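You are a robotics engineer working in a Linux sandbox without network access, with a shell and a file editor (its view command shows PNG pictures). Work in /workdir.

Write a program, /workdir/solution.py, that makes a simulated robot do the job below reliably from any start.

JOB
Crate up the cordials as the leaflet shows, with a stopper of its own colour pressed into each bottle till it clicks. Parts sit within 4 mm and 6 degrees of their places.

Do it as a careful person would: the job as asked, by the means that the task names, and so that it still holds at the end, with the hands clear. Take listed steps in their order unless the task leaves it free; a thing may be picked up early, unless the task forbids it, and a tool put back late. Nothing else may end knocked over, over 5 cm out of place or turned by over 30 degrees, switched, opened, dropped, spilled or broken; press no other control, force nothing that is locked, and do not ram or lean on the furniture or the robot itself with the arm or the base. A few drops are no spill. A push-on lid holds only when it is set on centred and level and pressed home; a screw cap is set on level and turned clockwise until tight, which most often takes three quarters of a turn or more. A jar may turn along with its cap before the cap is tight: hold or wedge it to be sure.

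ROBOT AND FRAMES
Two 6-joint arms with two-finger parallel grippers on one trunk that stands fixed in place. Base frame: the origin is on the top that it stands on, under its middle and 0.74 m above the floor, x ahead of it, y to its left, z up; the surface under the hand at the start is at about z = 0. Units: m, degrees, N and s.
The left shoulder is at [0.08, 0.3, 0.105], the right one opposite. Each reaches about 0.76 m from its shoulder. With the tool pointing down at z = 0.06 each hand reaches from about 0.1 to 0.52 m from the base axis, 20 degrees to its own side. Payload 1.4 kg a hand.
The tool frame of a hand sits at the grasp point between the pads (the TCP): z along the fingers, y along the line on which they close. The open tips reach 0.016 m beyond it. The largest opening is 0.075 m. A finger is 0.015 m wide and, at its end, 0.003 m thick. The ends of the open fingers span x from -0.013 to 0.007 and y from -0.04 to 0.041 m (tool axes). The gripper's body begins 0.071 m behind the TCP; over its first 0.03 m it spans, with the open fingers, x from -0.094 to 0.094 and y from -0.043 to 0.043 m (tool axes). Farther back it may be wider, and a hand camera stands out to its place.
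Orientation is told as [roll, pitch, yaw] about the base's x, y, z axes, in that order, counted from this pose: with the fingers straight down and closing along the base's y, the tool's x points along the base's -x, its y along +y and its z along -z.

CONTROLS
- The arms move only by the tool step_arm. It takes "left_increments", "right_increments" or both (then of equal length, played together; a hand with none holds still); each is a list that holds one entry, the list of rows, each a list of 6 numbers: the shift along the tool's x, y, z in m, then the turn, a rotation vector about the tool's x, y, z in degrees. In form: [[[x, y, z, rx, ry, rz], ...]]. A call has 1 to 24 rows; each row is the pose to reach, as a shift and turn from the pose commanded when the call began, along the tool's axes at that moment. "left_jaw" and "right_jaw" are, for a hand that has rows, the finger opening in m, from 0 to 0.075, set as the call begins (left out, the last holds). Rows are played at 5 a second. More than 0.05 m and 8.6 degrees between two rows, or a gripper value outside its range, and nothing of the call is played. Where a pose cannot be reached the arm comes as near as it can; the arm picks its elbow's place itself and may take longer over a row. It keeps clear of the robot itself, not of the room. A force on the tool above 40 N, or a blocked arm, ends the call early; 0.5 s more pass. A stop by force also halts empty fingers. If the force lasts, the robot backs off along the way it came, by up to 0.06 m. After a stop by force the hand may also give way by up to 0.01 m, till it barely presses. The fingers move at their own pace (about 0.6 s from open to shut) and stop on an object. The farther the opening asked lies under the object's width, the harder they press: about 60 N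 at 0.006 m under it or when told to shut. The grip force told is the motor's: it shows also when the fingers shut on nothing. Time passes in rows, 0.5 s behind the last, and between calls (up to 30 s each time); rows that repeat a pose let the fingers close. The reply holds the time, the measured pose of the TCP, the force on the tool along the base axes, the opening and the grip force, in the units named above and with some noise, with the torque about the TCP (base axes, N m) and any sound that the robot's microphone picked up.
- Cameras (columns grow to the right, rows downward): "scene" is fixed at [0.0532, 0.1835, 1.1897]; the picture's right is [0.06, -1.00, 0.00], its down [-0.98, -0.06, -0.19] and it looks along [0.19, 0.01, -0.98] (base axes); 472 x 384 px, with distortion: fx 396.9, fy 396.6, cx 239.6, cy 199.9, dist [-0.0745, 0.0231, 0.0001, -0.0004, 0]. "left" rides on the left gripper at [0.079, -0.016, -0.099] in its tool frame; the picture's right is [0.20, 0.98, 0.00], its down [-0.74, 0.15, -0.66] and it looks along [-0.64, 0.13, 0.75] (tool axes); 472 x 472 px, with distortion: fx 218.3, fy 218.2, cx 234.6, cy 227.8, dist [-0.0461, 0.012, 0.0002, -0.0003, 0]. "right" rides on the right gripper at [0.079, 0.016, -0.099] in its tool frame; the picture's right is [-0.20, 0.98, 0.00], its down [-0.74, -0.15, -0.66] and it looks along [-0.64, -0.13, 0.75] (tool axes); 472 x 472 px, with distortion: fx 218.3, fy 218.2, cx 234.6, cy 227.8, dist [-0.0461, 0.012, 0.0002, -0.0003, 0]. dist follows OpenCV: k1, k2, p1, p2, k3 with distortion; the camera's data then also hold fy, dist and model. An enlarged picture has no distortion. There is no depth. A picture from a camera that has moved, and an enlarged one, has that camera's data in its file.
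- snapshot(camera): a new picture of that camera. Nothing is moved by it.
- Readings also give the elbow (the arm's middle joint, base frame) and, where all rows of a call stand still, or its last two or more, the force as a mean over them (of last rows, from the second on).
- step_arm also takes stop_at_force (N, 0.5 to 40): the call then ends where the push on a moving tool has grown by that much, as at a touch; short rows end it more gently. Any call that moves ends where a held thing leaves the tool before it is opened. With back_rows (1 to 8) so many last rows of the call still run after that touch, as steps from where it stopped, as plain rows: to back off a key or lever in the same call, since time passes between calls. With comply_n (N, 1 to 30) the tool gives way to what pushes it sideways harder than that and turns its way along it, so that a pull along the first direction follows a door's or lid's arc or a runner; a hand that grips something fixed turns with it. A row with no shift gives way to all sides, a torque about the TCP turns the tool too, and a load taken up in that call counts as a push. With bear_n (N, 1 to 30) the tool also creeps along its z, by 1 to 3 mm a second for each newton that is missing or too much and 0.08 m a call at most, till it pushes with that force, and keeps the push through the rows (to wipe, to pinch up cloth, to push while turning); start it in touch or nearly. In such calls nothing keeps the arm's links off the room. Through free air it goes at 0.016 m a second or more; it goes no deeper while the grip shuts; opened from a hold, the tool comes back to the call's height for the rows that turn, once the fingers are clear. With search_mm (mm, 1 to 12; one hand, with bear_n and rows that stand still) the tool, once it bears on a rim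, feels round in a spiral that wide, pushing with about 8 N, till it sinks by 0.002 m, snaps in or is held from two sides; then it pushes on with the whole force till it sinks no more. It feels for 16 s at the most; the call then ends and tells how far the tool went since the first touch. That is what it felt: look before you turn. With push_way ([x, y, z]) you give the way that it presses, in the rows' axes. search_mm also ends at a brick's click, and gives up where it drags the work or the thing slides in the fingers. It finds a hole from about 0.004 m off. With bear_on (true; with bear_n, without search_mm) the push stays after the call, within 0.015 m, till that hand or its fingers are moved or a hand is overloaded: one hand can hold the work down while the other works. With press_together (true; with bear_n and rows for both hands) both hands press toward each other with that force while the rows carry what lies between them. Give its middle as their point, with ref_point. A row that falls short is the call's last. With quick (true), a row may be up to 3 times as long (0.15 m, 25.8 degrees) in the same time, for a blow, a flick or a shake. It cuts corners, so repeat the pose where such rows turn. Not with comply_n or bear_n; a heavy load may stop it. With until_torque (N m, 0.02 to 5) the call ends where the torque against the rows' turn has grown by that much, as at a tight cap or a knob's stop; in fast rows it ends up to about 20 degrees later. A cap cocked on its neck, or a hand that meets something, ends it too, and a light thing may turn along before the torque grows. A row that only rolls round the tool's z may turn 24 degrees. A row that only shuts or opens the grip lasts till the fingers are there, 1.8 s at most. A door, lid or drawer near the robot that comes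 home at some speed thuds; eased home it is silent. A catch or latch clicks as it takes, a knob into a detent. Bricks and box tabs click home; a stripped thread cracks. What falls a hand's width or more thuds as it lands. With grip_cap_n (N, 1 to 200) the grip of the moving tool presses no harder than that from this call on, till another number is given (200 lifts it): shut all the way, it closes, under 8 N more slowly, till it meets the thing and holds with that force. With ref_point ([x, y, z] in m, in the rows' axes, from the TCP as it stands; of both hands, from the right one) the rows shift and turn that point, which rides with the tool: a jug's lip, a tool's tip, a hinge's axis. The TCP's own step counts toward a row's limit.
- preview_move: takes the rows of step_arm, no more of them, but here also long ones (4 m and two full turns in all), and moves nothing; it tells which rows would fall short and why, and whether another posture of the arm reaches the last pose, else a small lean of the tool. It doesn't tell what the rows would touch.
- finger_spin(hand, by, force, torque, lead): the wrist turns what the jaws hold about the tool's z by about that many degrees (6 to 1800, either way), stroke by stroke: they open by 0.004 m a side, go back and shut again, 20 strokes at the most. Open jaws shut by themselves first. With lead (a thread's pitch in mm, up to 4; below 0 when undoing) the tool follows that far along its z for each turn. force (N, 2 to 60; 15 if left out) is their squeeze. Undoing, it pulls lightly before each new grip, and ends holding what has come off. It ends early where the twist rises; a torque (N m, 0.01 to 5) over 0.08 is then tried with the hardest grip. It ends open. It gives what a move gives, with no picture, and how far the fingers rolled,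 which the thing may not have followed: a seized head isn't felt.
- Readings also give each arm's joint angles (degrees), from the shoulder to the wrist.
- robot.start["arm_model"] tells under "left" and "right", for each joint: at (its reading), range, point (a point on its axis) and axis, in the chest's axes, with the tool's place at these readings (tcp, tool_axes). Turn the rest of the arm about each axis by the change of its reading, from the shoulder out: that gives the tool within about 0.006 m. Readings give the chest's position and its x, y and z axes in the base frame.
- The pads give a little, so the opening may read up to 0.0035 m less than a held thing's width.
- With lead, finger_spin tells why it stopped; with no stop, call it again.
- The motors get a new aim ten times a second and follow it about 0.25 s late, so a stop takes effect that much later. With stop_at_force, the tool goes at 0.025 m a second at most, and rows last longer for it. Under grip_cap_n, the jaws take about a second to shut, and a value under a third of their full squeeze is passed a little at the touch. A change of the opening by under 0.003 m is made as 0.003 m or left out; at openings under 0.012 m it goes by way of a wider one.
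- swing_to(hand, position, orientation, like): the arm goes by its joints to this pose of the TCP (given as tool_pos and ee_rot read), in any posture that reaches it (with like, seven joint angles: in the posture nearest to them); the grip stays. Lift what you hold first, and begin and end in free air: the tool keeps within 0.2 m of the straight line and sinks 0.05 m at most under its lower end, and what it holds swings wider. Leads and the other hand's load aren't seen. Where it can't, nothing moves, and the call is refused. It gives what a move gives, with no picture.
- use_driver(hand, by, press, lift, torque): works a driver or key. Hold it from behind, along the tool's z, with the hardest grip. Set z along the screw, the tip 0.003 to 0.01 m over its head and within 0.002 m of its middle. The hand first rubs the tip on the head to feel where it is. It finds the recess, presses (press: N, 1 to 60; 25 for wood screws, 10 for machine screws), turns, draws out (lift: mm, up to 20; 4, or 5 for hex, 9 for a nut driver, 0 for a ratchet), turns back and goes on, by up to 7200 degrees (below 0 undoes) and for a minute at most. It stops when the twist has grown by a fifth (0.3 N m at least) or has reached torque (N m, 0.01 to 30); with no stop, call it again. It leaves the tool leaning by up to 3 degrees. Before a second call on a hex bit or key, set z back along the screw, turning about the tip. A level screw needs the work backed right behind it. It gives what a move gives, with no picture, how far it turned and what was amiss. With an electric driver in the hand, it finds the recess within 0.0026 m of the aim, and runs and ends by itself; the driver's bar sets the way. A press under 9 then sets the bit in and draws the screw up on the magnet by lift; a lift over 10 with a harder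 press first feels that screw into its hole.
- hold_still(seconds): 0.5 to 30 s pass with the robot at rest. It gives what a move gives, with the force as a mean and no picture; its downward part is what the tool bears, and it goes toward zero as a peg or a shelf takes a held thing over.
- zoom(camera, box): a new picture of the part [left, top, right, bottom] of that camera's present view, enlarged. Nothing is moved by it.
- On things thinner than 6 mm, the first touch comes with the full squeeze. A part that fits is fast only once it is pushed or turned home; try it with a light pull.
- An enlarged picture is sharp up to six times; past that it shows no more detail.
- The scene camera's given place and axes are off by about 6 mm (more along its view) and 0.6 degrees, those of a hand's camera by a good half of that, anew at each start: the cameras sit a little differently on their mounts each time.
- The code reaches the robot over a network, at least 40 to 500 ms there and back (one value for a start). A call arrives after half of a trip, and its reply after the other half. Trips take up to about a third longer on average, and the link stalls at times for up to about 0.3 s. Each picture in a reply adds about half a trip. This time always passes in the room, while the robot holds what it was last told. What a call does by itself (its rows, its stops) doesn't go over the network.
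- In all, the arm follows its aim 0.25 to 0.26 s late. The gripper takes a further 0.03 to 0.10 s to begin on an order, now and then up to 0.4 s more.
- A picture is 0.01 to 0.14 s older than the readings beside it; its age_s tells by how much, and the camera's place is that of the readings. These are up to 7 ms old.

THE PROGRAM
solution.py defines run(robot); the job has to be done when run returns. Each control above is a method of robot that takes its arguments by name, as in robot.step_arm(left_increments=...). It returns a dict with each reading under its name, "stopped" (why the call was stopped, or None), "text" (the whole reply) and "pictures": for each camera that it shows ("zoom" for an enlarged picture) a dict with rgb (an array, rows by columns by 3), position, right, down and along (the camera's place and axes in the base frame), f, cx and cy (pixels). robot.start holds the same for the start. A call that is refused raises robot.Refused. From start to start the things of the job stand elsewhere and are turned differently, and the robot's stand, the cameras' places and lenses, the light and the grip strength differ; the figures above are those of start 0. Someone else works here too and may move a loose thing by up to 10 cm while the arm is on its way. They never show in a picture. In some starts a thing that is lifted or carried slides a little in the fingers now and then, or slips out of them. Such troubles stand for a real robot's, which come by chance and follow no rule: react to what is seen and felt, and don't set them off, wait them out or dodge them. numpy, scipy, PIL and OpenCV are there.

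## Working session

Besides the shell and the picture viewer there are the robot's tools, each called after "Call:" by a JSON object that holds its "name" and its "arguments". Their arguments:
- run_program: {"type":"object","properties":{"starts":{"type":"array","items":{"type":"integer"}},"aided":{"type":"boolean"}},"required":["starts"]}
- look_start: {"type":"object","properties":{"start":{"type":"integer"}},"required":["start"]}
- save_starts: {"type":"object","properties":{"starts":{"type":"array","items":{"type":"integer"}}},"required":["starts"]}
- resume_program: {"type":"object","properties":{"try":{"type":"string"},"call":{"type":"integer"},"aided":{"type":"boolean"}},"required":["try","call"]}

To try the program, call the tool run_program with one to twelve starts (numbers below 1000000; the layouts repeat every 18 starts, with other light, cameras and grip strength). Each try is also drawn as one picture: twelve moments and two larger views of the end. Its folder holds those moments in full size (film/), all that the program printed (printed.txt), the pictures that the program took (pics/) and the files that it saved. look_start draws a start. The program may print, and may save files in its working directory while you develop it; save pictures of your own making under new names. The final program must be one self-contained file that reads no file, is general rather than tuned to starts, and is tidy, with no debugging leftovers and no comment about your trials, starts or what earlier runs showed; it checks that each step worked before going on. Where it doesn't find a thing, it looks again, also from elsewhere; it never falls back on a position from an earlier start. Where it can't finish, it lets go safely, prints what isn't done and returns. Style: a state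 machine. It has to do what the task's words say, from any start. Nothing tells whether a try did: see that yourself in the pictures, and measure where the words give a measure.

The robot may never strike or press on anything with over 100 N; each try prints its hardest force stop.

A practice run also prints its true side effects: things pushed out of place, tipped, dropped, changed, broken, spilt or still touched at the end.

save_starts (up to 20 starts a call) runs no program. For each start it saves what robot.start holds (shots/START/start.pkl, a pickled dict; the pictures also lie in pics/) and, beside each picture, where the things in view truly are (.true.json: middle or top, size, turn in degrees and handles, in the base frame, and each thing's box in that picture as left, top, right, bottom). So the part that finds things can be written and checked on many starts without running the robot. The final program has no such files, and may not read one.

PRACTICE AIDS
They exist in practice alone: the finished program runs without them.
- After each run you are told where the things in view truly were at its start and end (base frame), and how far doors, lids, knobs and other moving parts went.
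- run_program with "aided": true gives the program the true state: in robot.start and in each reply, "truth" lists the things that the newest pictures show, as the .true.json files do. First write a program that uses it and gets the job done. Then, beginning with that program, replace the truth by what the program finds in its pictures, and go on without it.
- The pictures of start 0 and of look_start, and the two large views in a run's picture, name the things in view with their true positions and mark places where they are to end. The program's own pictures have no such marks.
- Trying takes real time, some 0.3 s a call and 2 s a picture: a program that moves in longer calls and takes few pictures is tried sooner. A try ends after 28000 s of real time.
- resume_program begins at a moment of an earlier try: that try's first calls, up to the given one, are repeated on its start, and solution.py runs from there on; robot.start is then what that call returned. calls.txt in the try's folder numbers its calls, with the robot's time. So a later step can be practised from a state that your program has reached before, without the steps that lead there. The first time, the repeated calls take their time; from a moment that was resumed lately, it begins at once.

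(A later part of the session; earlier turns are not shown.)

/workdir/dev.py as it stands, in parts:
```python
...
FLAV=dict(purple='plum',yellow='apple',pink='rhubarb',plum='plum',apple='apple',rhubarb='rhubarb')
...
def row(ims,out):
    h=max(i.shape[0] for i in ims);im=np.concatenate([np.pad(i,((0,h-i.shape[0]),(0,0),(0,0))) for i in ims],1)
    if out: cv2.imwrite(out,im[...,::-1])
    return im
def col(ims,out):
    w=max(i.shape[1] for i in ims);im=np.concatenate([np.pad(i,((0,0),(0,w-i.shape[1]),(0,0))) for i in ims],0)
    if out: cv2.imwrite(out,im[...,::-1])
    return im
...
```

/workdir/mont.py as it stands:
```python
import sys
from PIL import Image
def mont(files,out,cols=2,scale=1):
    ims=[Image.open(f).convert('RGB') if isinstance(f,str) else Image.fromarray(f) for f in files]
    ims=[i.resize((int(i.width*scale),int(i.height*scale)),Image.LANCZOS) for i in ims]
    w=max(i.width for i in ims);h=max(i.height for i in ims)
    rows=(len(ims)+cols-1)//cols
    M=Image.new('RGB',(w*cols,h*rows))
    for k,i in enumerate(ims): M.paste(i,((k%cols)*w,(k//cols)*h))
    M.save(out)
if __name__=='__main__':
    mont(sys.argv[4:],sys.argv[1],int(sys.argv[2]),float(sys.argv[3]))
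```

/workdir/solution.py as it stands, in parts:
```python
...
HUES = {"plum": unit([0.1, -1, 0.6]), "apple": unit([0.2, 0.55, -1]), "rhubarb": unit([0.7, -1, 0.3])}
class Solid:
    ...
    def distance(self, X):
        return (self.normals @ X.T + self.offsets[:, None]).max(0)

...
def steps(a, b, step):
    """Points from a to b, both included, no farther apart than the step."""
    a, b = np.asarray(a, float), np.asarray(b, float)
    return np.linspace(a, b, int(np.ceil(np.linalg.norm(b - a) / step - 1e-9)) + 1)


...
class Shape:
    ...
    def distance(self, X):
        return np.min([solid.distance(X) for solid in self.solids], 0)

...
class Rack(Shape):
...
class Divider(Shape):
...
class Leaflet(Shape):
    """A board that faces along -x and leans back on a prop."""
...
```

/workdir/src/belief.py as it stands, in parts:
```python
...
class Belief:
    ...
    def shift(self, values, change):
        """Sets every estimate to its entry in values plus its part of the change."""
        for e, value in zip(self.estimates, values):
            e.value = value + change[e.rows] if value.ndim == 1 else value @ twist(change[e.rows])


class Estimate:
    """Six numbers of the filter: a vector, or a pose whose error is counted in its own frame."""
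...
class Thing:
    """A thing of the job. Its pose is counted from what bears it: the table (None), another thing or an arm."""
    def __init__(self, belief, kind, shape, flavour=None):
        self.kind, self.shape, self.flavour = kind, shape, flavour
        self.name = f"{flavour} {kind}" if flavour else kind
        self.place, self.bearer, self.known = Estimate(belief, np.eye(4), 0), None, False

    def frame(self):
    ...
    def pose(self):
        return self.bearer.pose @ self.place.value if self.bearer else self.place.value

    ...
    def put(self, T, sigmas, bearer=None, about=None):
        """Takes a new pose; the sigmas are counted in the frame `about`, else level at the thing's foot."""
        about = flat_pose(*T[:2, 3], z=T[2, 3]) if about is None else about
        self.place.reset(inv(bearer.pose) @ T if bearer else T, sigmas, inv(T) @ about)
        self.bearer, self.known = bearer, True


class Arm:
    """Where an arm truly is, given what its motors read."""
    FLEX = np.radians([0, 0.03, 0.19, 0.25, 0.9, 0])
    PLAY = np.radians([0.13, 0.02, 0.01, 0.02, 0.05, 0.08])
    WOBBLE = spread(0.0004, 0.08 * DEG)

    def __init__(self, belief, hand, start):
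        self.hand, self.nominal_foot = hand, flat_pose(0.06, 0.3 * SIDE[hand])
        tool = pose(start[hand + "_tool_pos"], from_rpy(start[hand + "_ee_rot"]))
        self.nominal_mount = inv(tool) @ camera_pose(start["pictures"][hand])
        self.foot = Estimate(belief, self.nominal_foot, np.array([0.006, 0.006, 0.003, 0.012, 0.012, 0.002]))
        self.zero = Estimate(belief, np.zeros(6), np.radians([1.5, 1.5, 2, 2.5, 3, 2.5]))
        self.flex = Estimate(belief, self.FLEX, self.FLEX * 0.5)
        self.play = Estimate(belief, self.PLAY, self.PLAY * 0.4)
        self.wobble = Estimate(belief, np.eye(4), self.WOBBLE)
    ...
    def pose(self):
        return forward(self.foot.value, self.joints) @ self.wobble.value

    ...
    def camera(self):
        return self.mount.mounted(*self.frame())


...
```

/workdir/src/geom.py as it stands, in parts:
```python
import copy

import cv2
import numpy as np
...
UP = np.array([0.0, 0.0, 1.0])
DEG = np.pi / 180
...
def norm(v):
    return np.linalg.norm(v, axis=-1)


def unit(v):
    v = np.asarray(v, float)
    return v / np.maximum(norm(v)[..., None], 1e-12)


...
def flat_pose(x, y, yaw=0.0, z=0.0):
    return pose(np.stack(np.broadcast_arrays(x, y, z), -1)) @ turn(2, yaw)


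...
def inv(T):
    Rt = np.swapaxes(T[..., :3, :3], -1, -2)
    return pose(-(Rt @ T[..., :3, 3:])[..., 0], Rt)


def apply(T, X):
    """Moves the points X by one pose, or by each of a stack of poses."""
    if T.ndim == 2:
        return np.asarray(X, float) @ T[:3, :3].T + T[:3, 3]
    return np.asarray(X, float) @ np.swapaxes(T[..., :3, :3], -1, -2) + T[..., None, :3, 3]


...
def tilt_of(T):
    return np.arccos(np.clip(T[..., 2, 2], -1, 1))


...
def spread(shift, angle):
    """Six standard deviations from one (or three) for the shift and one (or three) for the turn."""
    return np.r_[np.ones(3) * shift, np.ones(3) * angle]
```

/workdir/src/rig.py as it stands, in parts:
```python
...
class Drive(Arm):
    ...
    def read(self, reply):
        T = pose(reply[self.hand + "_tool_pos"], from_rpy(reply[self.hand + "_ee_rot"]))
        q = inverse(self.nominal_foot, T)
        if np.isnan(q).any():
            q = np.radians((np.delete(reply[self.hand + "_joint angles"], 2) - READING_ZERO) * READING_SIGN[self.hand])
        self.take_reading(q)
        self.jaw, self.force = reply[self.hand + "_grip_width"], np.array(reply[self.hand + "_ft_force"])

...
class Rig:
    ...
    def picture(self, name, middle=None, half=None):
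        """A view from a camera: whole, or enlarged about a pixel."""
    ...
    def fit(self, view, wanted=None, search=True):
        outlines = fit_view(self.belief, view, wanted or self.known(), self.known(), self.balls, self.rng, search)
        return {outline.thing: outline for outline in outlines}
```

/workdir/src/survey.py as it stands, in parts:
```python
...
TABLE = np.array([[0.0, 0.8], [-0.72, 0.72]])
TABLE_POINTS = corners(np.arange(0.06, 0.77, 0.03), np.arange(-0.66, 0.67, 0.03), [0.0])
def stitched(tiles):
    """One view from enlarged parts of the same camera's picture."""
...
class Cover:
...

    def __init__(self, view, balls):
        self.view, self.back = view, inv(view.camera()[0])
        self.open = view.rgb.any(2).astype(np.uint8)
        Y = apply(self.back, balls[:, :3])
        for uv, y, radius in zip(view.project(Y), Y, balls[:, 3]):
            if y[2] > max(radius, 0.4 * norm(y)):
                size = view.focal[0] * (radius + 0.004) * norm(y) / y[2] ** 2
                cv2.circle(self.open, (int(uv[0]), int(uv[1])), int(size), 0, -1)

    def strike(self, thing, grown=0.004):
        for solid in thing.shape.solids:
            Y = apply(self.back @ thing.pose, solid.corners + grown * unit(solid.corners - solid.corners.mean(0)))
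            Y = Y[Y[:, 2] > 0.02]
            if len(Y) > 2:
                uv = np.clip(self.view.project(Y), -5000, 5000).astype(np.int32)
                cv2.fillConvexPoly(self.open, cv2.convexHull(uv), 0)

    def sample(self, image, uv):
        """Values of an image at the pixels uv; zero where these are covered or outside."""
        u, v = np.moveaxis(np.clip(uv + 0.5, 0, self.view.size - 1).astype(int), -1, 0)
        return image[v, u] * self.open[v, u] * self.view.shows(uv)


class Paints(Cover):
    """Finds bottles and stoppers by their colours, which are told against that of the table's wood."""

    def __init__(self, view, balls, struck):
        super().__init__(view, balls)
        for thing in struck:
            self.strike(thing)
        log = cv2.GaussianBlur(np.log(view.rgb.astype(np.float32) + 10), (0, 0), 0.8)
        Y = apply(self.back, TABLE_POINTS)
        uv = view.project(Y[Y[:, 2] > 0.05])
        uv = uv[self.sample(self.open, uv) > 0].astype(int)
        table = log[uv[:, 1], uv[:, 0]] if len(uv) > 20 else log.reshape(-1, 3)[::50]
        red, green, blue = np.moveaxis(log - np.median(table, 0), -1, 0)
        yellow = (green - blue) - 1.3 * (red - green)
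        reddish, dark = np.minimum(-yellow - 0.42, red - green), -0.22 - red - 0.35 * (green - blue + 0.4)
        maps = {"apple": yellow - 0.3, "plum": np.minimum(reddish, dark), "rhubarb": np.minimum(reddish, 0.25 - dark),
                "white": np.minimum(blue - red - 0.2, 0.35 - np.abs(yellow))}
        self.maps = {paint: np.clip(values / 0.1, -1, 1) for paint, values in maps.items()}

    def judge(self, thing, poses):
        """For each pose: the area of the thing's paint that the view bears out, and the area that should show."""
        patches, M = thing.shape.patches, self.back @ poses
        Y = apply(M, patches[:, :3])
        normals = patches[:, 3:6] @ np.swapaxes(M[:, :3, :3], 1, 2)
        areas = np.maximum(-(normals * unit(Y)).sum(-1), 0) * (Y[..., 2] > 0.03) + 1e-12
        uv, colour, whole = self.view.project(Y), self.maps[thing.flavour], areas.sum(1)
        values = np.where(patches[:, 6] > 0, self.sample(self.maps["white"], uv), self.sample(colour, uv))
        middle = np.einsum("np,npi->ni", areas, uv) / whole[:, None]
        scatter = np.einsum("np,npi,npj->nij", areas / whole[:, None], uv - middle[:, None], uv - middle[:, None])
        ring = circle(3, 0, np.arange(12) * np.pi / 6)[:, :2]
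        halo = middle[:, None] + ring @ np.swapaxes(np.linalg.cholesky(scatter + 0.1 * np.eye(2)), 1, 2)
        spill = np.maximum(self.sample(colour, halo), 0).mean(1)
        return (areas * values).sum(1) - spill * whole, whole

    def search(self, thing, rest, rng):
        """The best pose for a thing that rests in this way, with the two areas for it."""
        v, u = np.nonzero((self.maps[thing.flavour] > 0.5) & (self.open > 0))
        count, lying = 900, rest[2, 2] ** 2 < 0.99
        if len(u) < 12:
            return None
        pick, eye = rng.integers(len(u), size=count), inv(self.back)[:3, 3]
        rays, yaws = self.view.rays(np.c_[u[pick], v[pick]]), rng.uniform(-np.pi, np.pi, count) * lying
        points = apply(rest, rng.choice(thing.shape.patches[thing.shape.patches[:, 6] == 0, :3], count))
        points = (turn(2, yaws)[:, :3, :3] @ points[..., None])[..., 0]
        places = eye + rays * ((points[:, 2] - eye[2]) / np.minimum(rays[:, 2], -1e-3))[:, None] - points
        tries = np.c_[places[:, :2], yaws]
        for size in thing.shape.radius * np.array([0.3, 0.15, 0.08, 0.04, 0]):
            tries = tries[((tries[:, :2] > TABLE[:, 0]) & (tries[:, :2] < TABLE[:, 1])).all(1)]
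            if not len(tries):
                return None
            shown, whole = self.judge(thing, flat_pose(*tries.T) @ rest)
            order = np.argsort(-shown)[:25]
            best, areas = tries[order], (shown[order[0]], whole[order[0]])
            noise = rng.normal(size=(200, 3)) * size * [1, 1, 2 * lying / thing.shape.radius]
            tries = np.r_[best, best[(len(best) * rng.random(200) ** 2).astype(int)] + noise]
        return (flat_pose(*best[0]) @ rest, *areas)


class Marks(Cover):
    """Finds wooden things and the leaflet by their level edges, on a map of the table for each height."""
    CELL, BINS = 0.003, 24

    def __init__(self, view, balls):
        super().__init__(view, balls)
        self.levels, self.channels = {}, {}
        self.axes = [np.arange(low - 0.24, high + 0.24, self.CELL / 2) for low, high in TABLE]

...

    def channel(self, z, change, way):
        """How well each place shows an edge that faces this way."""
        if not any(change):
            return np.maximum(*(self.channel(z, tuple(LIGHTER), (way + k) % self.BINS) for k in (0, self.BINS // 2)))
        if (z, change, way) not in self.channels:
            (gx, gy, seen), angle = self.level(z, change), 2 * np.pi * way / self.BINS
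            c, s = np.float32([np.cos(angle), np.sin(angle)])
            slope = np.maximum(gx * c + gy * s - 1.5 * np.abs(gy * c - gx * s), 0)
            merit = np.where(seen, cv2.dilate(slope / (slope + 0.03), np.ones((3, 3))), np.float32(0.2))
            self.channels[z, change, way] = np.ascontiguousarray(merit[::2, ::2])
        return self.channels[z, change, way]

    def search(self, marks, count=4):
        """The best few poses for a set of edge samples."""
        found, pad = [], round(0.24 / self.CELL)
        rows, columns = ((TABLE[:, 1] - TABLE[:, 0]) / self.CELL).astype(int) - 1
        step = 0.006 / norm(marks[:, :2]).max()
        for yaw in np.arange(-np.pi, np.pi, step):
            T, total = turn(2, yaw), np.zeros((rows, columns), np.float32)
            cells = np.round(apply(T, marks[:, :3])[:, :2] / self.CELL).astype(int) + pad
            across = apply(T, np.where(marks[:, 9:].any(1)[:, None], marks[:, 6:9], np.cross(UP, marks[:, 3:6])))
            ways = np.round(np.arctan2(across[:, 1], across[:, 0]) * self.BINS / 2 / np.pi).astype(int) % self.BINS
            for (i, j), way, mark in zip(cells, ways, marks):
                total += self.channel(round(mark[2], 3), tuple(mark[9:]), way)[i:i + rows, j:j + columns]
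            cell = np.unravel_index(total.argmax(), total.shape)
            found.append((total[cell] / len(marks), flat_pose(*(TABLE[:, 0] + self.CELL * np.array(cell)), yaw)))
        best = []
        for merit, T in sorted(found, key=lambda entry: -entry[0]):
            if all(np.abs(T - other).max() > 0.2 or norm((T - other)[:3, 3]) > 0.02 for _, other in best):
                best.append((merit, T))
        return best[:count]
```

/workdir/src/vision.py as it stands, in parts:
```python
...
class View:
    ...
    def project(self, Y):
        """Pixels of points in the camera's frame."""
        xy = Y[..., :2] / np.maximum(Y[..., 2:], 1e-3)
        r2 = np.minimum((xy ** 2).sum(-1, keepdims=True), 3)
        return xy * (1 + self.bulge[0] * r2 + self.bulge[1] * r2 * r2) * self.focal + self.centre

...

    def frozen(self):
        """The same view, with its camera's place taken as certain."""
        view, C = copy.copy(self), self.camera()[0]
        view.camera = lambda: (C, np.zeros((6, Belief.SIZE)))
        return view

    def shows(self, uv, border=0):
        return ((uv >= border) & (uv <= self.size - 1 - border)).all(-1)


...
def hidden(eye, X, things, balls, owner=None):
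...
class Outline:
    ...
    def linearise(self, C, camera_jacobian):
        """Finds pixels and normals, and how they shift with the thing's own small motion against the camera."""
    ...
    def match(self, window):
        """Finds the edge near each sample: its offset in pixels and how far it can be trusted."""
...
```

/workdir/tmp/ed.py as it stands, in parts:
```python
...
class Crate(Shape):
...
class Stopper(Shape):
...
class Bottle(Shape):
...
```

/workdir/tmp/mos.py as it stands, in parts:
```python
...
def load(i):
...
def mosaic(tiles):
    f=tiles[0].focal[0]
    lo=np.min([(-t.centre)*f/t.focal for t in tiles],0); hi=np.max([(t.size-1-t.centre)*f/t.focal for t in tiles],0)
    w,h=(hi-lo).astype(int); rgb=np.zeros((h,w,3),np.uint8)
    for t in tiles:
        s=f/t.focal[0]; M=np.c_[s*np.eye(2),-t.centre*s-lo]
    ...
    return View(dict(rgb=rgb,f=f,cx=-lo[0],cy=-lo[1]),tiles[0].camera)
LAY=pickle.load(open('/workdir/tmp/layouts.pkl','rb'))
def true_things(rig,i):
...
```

View /workdir/tmp/a.png

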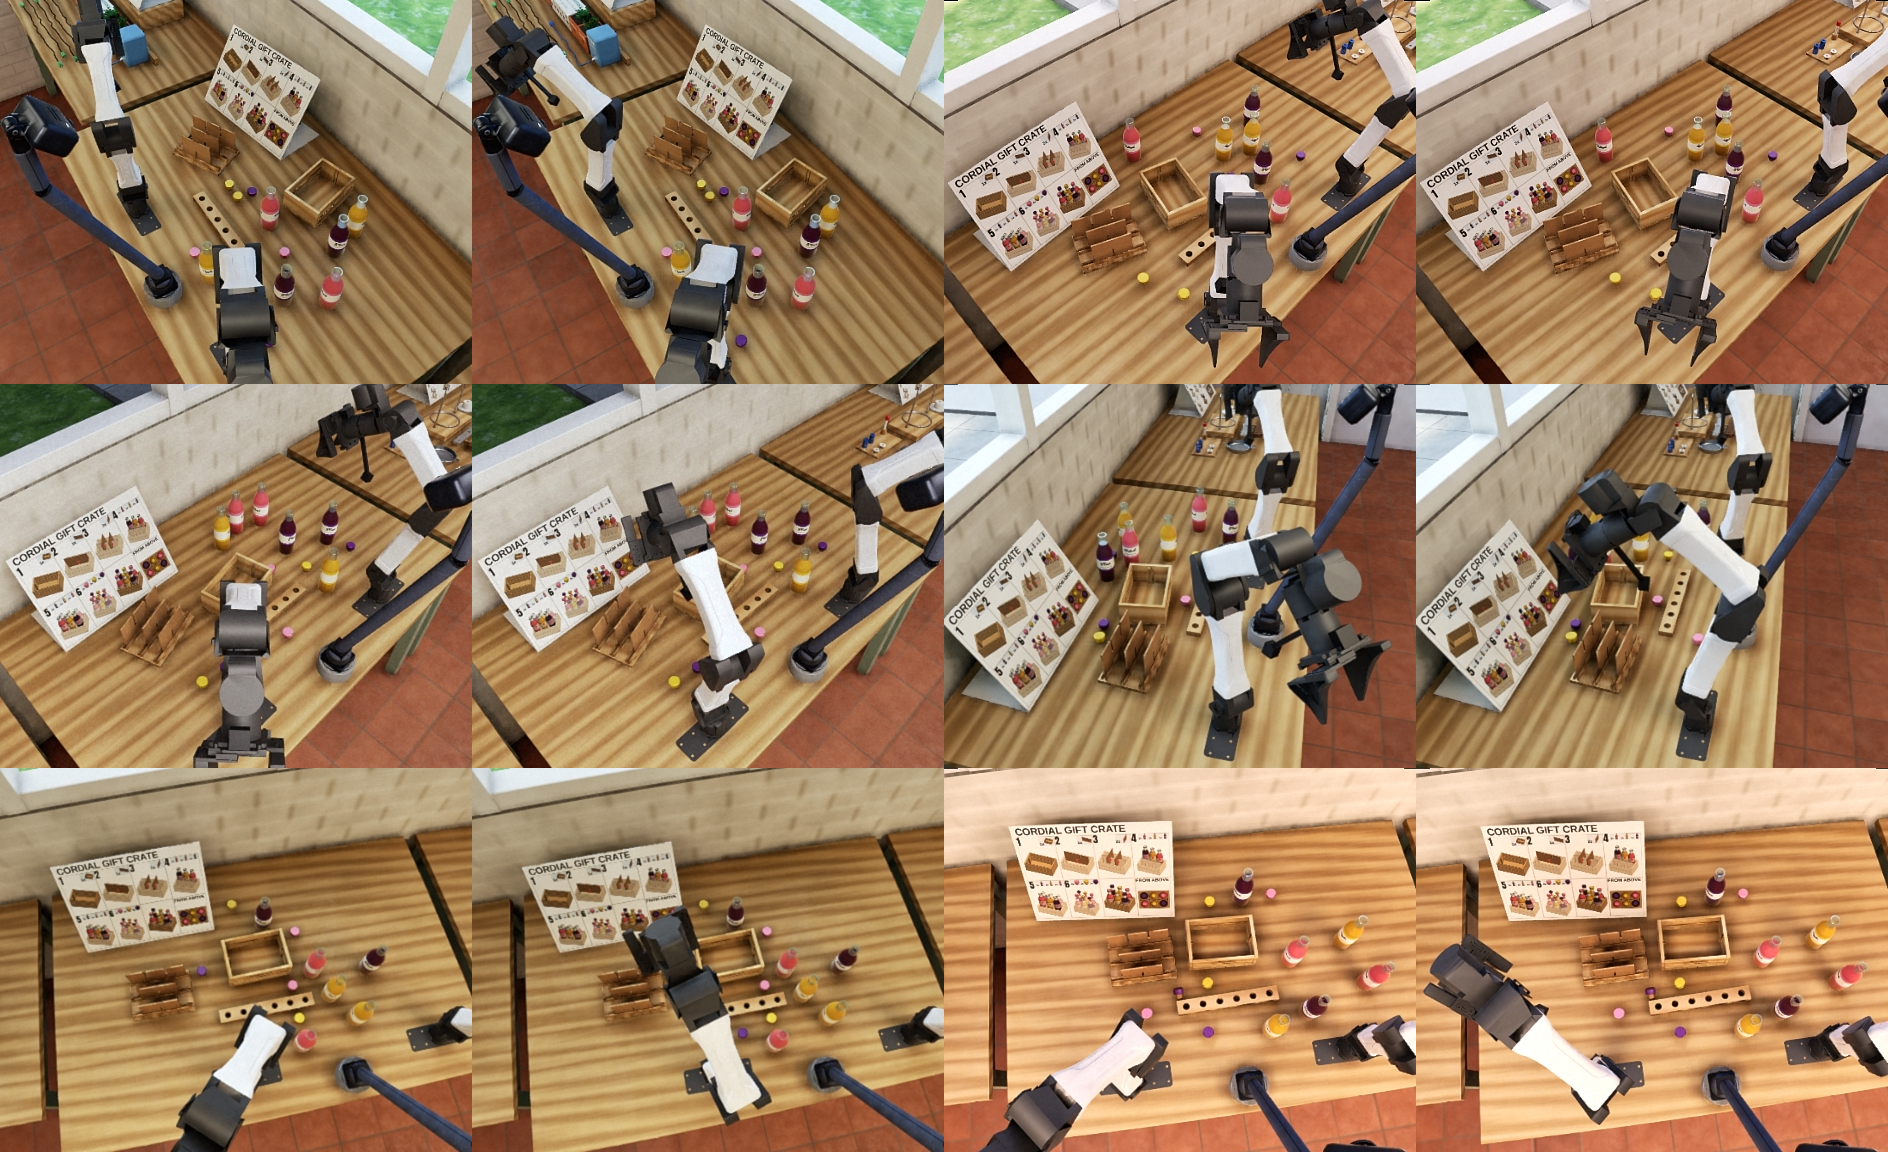

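```bash
cd /workdir; python3 - <<'E'
s=open('src/belief.py').read()
s=s.replace('''        self.place, self.bearer, self.known = Estimate(belief, np.eye(4), 0), None, False
''','''        self.place, self.bearer, self.found = Estimate(belief, np.eye(4), 0), None, False

    @property
    def known(self):
        return self.found and (self.bearer is None or self.bearer.known)

    def rides_on(self, other):
        return self is other or isinstance(self.bearer, Thing) and self.bearer.rides_on(other)
''')
s=s.replace("about = flat_pose(*T[:2, 3], z=T[2, 3]) if about is None else about","about = pose(apply(T, UP * self.shape.height / 2 * (T[2, 2] < 0.9))) if about is None else about")
s=s.replace("else level at the thing's foot.","else level, where the thing rests.")
s=s.replace("self.bearer, self.known = bearer, True","self.bearer, self.found = bearer, True")
s=s.replace("    WOBBLE = spread(0.0004, 0.08 * DEG)\n","    WOBBLE = spread(0.0004, 0.08 * DEG)\n    known = True\n")
open('src/belief.py','w').write(s)
s=open('src/shapes.py').read()
s=s.replace('''        return self.edges(None, step)[:1]
''','''        """Its front edge, and spots of paper on its face: these have no tangent."""
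        spots = [(self.front + (self.ridge - self.front) * z / self.height, y, z, *np.zeros(9))
                 for z in (0.01, 0.12, 0.24) for y in steps(0.015 - self.half, self.half - 0.015, 0.04)]
        return [self.edges(None, step)[0], np.array(spots)]
''')
open('src/shapes.py','w').write(s)
s=open('src/survey.py').read()
s=s.replace("spill = np.maximum(self.sample(colour, halo), 0).mean(1)","spill = np.maximum(self.sample(colour, halo), self.sample(self.maps[\"white\"], halo) / 2).clip(0).mean(1)")
s=s.replace('''    def __init__(self, view, balls, struck):
        super().__init__(view, balls)
        for thing in struck:
            self.strike(thing)
''','''    def __init__(self, view, balls):
        super().__init__(view, balls)
''')
s=s.replace('''    def search(self, thing, rest, rng):''','''    def agreement(self, thing, things, balls):
        """The share of a thing's paint that is in sight, and how far that part matches, from -1 to 1."""
        patches, eye = thing.shape.patches, inv(self.back)[:3, 3]
        X = apply(thing.pose, patches[:, :3])
        areas = np.maximum((patches[:, 3:6] @ thing.pose[:3, :3].T * unit(eye - X)).sum(1), 0)
        uv = self.view.project(apply(self.back, X))
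        others = [other for other in things if other is not thing]
        seen = areas * ~hidden(eye, X, others, balls) * self.view.shows(uv) * (apply(self.back, X)[:, 2] > 0.03)
        values = np.where(patches[:, 6] > 0, *(self.at(self.maps[paint], uv) for paint in ("white", thing.flavour)))
        return seen.sum() / areas.sum(), seen @ values / (seen.sum() + 1e-12)

    def search(self, thing, rest, rng):''')
s=s.replace('''    def sample(self, image, uv):
        """Values of an image at the pixels uv; zero where these are covered or outside."""
        u, v = np.moveaxis(np.clip(uv + 0.5, 0, self.view.size - 1).astype(int), -1, 0)
        return image[v, u] * self.open[v, u] * self.view.shows(uv)
''','''    def at(self, image, uv):
        u, v = np.moveaxis(np.clip(uv + 0.5, 0, self.view.size - 1).astype(int), -1, 0)
        return image[v, u]

    def sample(self, image, uv):
        """Values of an image at the pixels uv; zero where these are covered or outside."""
        return self.at(image, uv) * self.at(self.open, uv) * self.view.shows(uv)
''')
s=s.replace("class Marks(Cover):","class Marks:")
a=s.index("    def __init__(self, view, balls):\n        super().__init__(view, balls)\n        self.levels"); b=s.index("    def channel(")
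s=s[:a]+'''    def __init__(self, paints):
        self.paints, self.view, self.levels, self.channels = paints, paints.view, {}, {}
        self.axes = [np.arange(low - 0.24, high + 0.24, self.CELL / 2) for low, high in TABLE]

    def pixels(self, z):
        """Where each place of the map lies in the view, and whether it can be seen."""
        Y = apply(self.paints.back, np.stack(np.broadcast_arrays(self.axes[0][:, None], self.axes[1], z), -1))
        uv = self.view.project(Y).astype(np.float32)
        return uv, cv2.erode(self.paints.sample(self.paints.open, uv) * (Y[..., 2] > 0.05), np.ones((5, 5)))

    def level(self, z, change):
        if (z, change) not in self.levels:
            uv, seen = self.pixels(z)
            image = cv2.remap(self.view.log @ np.float32(change), uv, None, cv2.INTER_LINEAR)
            image = cv2.GaussianBlur(image, (0, 0), 0.7) - cv2.GaussianBlur(image, (0, 0), 3)
            self.levels[z, change] = (*np.gradient(image), seen)
        return self.levels[z, change]

    def paper(self, z):
        if z not in self.channels:
            uv, seen = self.pixels(z)
            white = cv2.blur(self.paints.at(self.paints.maps["white"], uv), (13, 13))
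            self.channels[z] = np.where(seen, np.clip(white + 0.7, 0, 1), np.float32(0.3))[::2, ::2].copy()
        return self.channels[z]

'''+s[b:]
s=s.replace('''                total += self.channel(round(mark[2], 3), tuple(mark[9:]), way)[i:i + rows, j:j + columns]''','''                z = round(mark[2], 3)
                merit = self.channel(z, tuple(mark[9:]), way) if mark[3:6].any() else self.paper(z)
                total += merit[i:i + rows, j:j + columns]''')
s=s.replace("np.ascontiguousarray(merit[::2, ::2])","merit[::2, ::2].copy()")
s+='''

class Survey:
    """The things of the job, and the search for those whose places are not known."""
    RESTING = spread([0.015, 0.015, 0.0001], np.radians([0.05, 0.05, 3]))
    LYING = spread([0.015, 0.015, 0.0007], np.radians([3, 3, 8]))
    NEARLY = spread([0.003, 0.003, 0.0001], np.radians([0.05, 0.05, 1.5]))

    def __init__(self, rig):
        self.rig, belief = rig, rig.belief
        self.leaflet, self.crate, self.rack, self.block = self.furniture = [
            Thing(belief, shape.__name__.lower(), shape()) for shape in (Leaflet, Crate, Rack, Block)]
        self.dividers = [Thing(belief, "long divider", Divider(0.171, (-Crate.row, Crate.row), True))]
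        self.dividers += [Thing(belief, "short divider", Divider(0.112, (0,), False)) for _ in range(2)]
        for divider, y in zip(self.dividers, (Rack.pitch, 0, -Rack.pitch)):
            divider.put(pose((0, y, Rack.floor)), spread([0.002, 0.0005, 0.0002], np.radians([1, 0.1, 0.3])), self.rack)
        self.bottles = [Thing(belief, "bottle", Bottle(flavour), flavour) for flavour in HUES for _ in range(2)]
        self.stoppers = [Thing(belief, "stopper", Stopper(flavour), flavour) for flavour in HUES for _ in range(2)]
        rig.things = self.furniture + self.dividers + self.bottles + self.stoppers

    def missing(self):
        return [thing for thing in self.rig.things if not thing.found]

    def family(self, thing):
        return [other for other in self.rig.things if other.found and other.rides_on(thing)]

    def whole_scene(self):
        """The scene camera's view of the table, put together from enlarged parts."""
        lens = self.rig.lenses["scene"]
        middles = [lens.size * (u, v) for u in (0.2, 0.5, 0.8) for v in (0.2, 0.5, 0.8)]
        uv = lens.pixels(TABLE_POINTS)
        return stitched([self.rig.picture("scene", middle, 0.2 * lens.size[0]) for middle in middles
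                         if (np.abs(uv - middle) < 0.17 * lens.size).all(1).any()])

    def trial(self, thing, T, view):
        """Fits a guess to the view and takes it back. Returns the samples borne out, their share, and the pose."""
        belief = self.rig.belief
        kept = belief.values(), belief.covariance.copy(), thing.bearer, thing.found
        thing.put(T, self.NEARLY if T[2, 2] > 0.9 else self.LYING * spread([0.1, 0.1, 1], 1))
        outlines = self.rig.fit(view.frozen(), self.family(thing)).values()
        trust, T = np.concatenate([outline.trust for outline in outlines] + [[0]]), thing.pose
        values, belief.covariance, thing.bearer, thing.found = kept
        belief.shift(values, np.zeros(Belief.SIZE))
        return trust.sum(), trust.mean(), T

    def accept(self, thing, T, view):
        thing.put(T, self.RESTING if T[2, 2] > 0.9 else self.LYING)
        self.rig.fit(view, self.family(thing), search=False)

    def vacant(self, thing, T):
        """Whether nothing known stands where the thing's middle would be."""
        middle = apply(T, UP * thing.shape.height / 2)[None]
        return all(other.shape.distance(apply(inv(other.pose), middle))[0] > 0 and norm(other.middle - middle[0]) > 0.02
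                   for other in self.rig.known() if other is not thing)

    def find_furniture(self, thing, marks):
        edges = thing.shape.marks(0.02)
        for divider in self.dividers:
            if divider.bearer is thing:
                M = divider.place.value
                edges += [np.c_[apply(M, e[:, :3]), e[:, 3:6] @ M[:3, :3].T, e[:, 6:9] @ M[:3, :3].T, e[:, 9:]]
                          for e in divider.shape.marks(0.015)[::2]]
        edges = np.concatenate(edges)
        edges[:, 2] = np.round(edges[:, 2] / 0.002) * 0.002
        guesses = [T for merit, T in marks.search(edges) if merit > 0.55 and self.vacant(thing, T)]
        trials = [self.trial(thing, T, marks.view) for T in guesses]
        trials = [trial for trial in trials if trial[0] > 25 and trial[1] > 0.5]
        if trials:
            self.accept(thing, max(trials, key=lambda trial: trial[0])[2], marks.view)

    def find_painted(self, flavour, paints):
        """Finds the most telling of the missing bottles and stoppers of a flavour, if any."""
        finds = []
        for things in (self.bottles, self.stoppers):
            thing = next((t for t in things if t.flavour == flavour and not t.found), None)
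            for rest in thing.shape.rests if thing else ():
                T, shown, whole = paints.search(thing, rest, self.rig.rng) or (None, 0, 1)
                if shown > 0.45 * whole and self.vacant(thing, T):
                    finds.append((shown * (1 if rest[2, 2] > 0.9 else 0.9), thing, T))
        if finds:
            _, thing, T = max(finds, key=lambda find: find[0])
            self.accept(thing, T, paints.view)
            paints.strike(thing)
        return bool(finds)

    def search(self, view):
        """Looks for all that is missing in a view."""
        paints = Paints(view, self.rig.balls())
        marks = Marks(paints)
        for thing in self.furniture:
            if not thing.found:
                self.find_furniture(thing, marks)
        for thing in self.rig.known():
            if thing.flavour or thing is self.leaflet:
                paints.strike(thing)
        for flavour in HUES:
            while self.find_painted(flavour, paints):
                pass
'''
open('src/survey.py','w').write(s)
E
cat > tmp/sv.py <<'E'
from dev import *
sys.path.insert(0,'tmp')
from mos import *
from survey import *
import time
def tname(x):
    n=x['name'].split(); return {'crate':'crate','rack':'rack','block':'block','leaflet':'leaflet'}.get(n[-1]) or (x['name'] if n[-1]=='divider' else FLAV[n[0]]+' '+n[-1])
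def compare(rig,i):
    out=[]
    for t in rig.things:
        xs=[x for x in LAY[i] if tname(x)==t.name]
        if not t.known: out.append('MISS '+t.name); continue
        if not xs: continue
        x=min(xs,key=lambda x:norm(x['centre']-t.middle)); e=norm(x['centre']-t.middle)*1e3
        if e>22 or abs(tilt_of(t.pose)/DEG-x['tilt'])>10 or x['tilt']>10: out.append('%s e%.0f tilt %.0f/%.0f az %.0f/%.0f'%(t.name,e,tilt_of(t.pose)/DEG,x['tilt'],np.arctan2(t.pose[1,2],t.pose[0,2])/DEG,x['yaw']))
    return out
if __name__=='__main__':
  for i in map(int,sys.argv[1:]) if sys.argv[1:] else range(18):
    rig,views,balls=load(i); S=Survey(rig); rig.balls=lambda: balls[0]; v=stitched(views[1:10]); t0=time.time(); S.search(v)
    print(i,'%.1fs'%(time.time()-t0),compare(rig,i),'leaf',S.leaflet.pose[:2,3].round(2))
E
./py tmp/sv.py
```

```text
0 6.9s ['MISS leaflet'] leaf [0. 0.]
1 6.1s ['MISS apple bottle', 'MISS plum stopper'] leaf [0.62 0.46]
2 6.7s ['MISS leaflet', 'MISS plum bottle', 'rhubarb bottle e30 tilt 89/90 az -149/115'] leaf [0. 0.]
3 6.4s ['MISS leaflet', 'apple stopper e12 tilt 66/90 az 12/98', 'rhubarb stopper e879 tilt 0/0 az 0/-91', 'rhubarb stopper e889 tilt 0/0 az 0/-91'] leaf [0. 0.]
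4 6.4s ['MISS leaflet', 'MISS plum bottle', 'apple stopper e6 tilt 70/90 az -177/91', 'apple stopper e444 tilt 88/90 az -92/91'] leaf [0. 0.]
5 6.3s ['MISS leaflet', 'MISS block', 'plum stopper e340 tilt 0/0 az -77/-147', 'rhubarb stopper e353 tilt 90/0 az 85/78'] leaf [0. 0.]
6 6.5s ['MISS crate', 'MISS rack', 'MISS block', 'MISS long divider', 'MISS short divider', 'MISS short divider', 'rhubarb bottle e57 tilt 90/0 az -86/-158', 'plum stopper e316 tilt 64/0 az -53/164', 'MISS rhubarb stopper'] leaf [0.65 0.52]
7 7.1s ['MISS block', 'MISS plum bottle', 'rhubarb stopper e13 tilt 64/64 az -174/-83'] leaf [0.64 0.55]
8 6.9s ['MISS leaflet', 'rhubarb bottle e276 tilt 90/0 az -67/147', 'apple stopper e344 tilt 63/0 az 15/-39', 'rhubarb stopper e19 tilt 59/0 az -163/50', 'rhubarb stopper e15 tilt 54/0 az -173/130'] leaf [0. 0.]
9 7.1s ['MISS leaflet', 'MISS plum bottle'] leaf [0. 0.]
10 6.2s ['MISS leaflet', 'MISS block', 'plum stopper e473 tilt 0/0 az 0/21', 'rhubarb stopper e388 tilt 90/0 az -140/-91'] leaf [0. 0.]
11 6.7s ['MISS crate', 'MISS block'] leaf [0.68 0.37]
12 6.5s ['MISS leaflet', 'long divider e99 tilt 0/0 az -50/-125', 'short divider e51 tilt 0/0 az -39/-125', 'MISS plum bottle', 'plum stopper e6 tilt 67/64 az -31/30', 'rhubarb stopper e19 tilt 64/0 az -141/124'] leaf [0. 0.]
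13 6.8s [] leaf [0.65 0.21]
14 6.9s ['MISS leaflet', 'plum stopper e547 tilt 0/64 az -9/87'] leaf [0. 0.]
15 6.8s ['MISS leaflet', 'MISS block', 'plum bottle e27 tilt 0/0 az -75/121', 'apple bottle e25 tilt 0/0 az -147/-166', 'MISS apple bottle', 'rhubarb bottle e28 tilt 0/0 az 48/29', 'plum stopper e327 tilt 0/0 az 0/35', 'apple stopper e371 tilt 0/0 az 0/19', 'rhubarb stopper e322 tilt 88/0 az 29/80'] leaf [0. 0.]
16 6.7s ['MISS block'] leaf [0.65 0.05]
17 6.9s ['MISS leaflet', 'MISS plum bottle', 'apple stopper e7 tilt 0/64 az -157/-72'] leaf [0. 0.]
```

```bash
cd /workdir; python3 - <<'E'
s=open('src/vision.py').read()
a=s.index("    def frozen(self):"); b=s.index("    def shows(self")
s=s[:a]+s[b:]
open('src/vision.py','w').write(s)
s=open('src/geom.py').read().replace("import copy\n\n",""); open('src/geom.py','w').write(s)
s=open('src/survey.py').read()
a=s.index("    RESTING = spread"); b=s.index("    def __init__(self, rig):")
s=s[:a]+"\n"+s[b:]
a=s.index("    def trial(self"); b=s.index("    def vacant(")
s=s[:a]+'''    @staticmethod
    def doubt(T, shift):
        """Sigmas for a thing that stands or lies on the table."""
        if T[2, 2] > 0.9:
            return spread([shift, shift, 0.0001], np.radians([0.05, 0.05, 2]))
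        return spread([shift, shift, 0.0007], np.radians([3, 3, 10]))

    def trial(self, thing, T, view):
        """Fits a guess to the view and takes it back. Returns the samples borne out, their share, and the pose."""
        belief = self.rig.belief
        kept = belief.values(), belief.covariance.copy(), thing.bearer, thing.found
        thing.put(T, self.doubt(T, 0.003))
        trust = np.concatenate([outline.trust for outline in self.rig.fit(view, self.family(thing)).values()] + [[0]])
        values, belief.covariance, thing.bearer, thing.found = kept
        belief.shift(values, np.zeros(Belief.SIZE))
        return trust.sum(), trust.mean(), T

    def accept(self, thing, T, view):
        """Takes a guess, which tells nothing about the camera that it was made with."""
        covariance = self.rig.belief.covariance.copy()
        thing.put(T, self.doubt(T, 0.003))
        self.rig.fit(view, self.family(thing))
        self.rig.belief.covariance = covariance
        thing.put(thing.pose, self.doubt(T, 0.04))
        self.rig.fit(view, self.family(thing), search=False)

'''+s[b:]
open('src/survey.py','w').write(s)
E
cat > tmp/t.py <<'E'
from dev import *
sys.path.insert(0,'tmp')
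from sv import *
from scipy.optimize import minimize
# leaflet shape fit + paint maps
D=[];ims=[]
for i in (0,2,3,5,8,9,12,15):
    rig,views,balls=load(i); rig.balls=lambda: balls[0]; v=mosaic(views[1:10]); true_things(rig,i); rig.fit(v)
    P=Paints(v,balls[0]); t=Thing(rig.belief,'leaflet',Leaflet()); e=np.concatenate(t.shape.marks(.02)); b=Marks(P).search(e,3)
    print(i,[(round(float(m),2),T[:2,3].round(2)) for m,T in b])
    T=b[0][1]; t.put(T,spread([.01,.01,1e-4],[1e-4,1e-4,.03])); o=rig.fit(v,[t])[t]; o.linearise(*v.camera()); o.match(4)
    print('   ',[(round(float(np.median(o.offset[o.edge==k])/o.scale*1e3),1),round(float(o.trust[o.edge==k].mean()),2)) for k in np.unique(o.edge)])
    if i in(2,5,12,15):
        im=(v.rgb*.35).astype(np.uint8)
        for k,c in dict(plum=(140,0,255),apple=(255,255,0),rhubarb=(255,0,0),white=(255,255,255)).items(): im[P.maps[k]>0]=c
        ims.append(cv2.resize(im,None,fx=.8,fy=.8,interpolation=cv2.INTER_AREA))
col([row(ims[:2],None),row(ims[2:],None)],'tmp/a.png')
E
./py tmp/t.py
```

```text
0 [(0.97, array([0.66, 0.54])), (0.87, array([ 0.69, -0.19])), (0.87, array([0.76, 0.68]))]
    [(-1.5, 0.9), (-0.1, 0.98), (-1.8, 0.87), (-0.1, 0.95)]
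2 [(0.97, array([0.63, 0.29])), (0.97, array([0.78, 0.37])), (0.94, array([0.78, 0.44]))]
    [(-1.6, 0.89), (-0.0, 0.99), (-1.4, 0.91), (-0.1, 0.83)]
3 [(0.97, array([0.63, 0.28])), (0.96, array([0.79, 0.25])), (0.95, array([0.79, 0.35]))]
    [(-1.6, 0.87), (-0.5, 0.98), (-2.0, 0.84), (-0.5, 0.98)]
5 [(0.96, array([0.66, 0.44])), (0.93, array([0.79, 0.24])), (0.91, array([0.76, 0.39]))]
    [(-1.4, 0.89), (-0.8, 0.93), (-1.3, 0.89), (-0.7, 0.96)]
8 [(0.96, array([0.37, 0.34])), (0.88, array([ 0.79, -0.51])), (0.86, array([0.25, 0.2 ]))]
    [(-1.3, 0.92), (-0.2, 0.99), (-1.6, 0.87), (-0.1, 0.9)]
9 [(0.98, array([0.64, 0.53])), (0.93, array([0.78, 0.27])), (0.91, array([0.71, 0.47]))]
    [(-0.6, 0.96), (-0.1, 0.94), (-1.4, 0.85), (-0.4, 0.92)]
12 [(0.98, array([0.62, 0.09])), (0.9, array([0.73, 0.23])), (0.86, array([0.72, 0.31]))]
    [(-1.7, 0.84), (-0.5, 0.96), (-2.5, 0.77), (-0.2, 0.96)]
15 [(0.97, array([0.61, 0.16])), (0.96, array([ 0.72, -0.1 ])), (0.95, array([0.67, 0.2 ]))]
    [(-1.4, 0.83), (-0.4, 0.8), (-1.6, 0.86), (-1.2, 0.87)]
```

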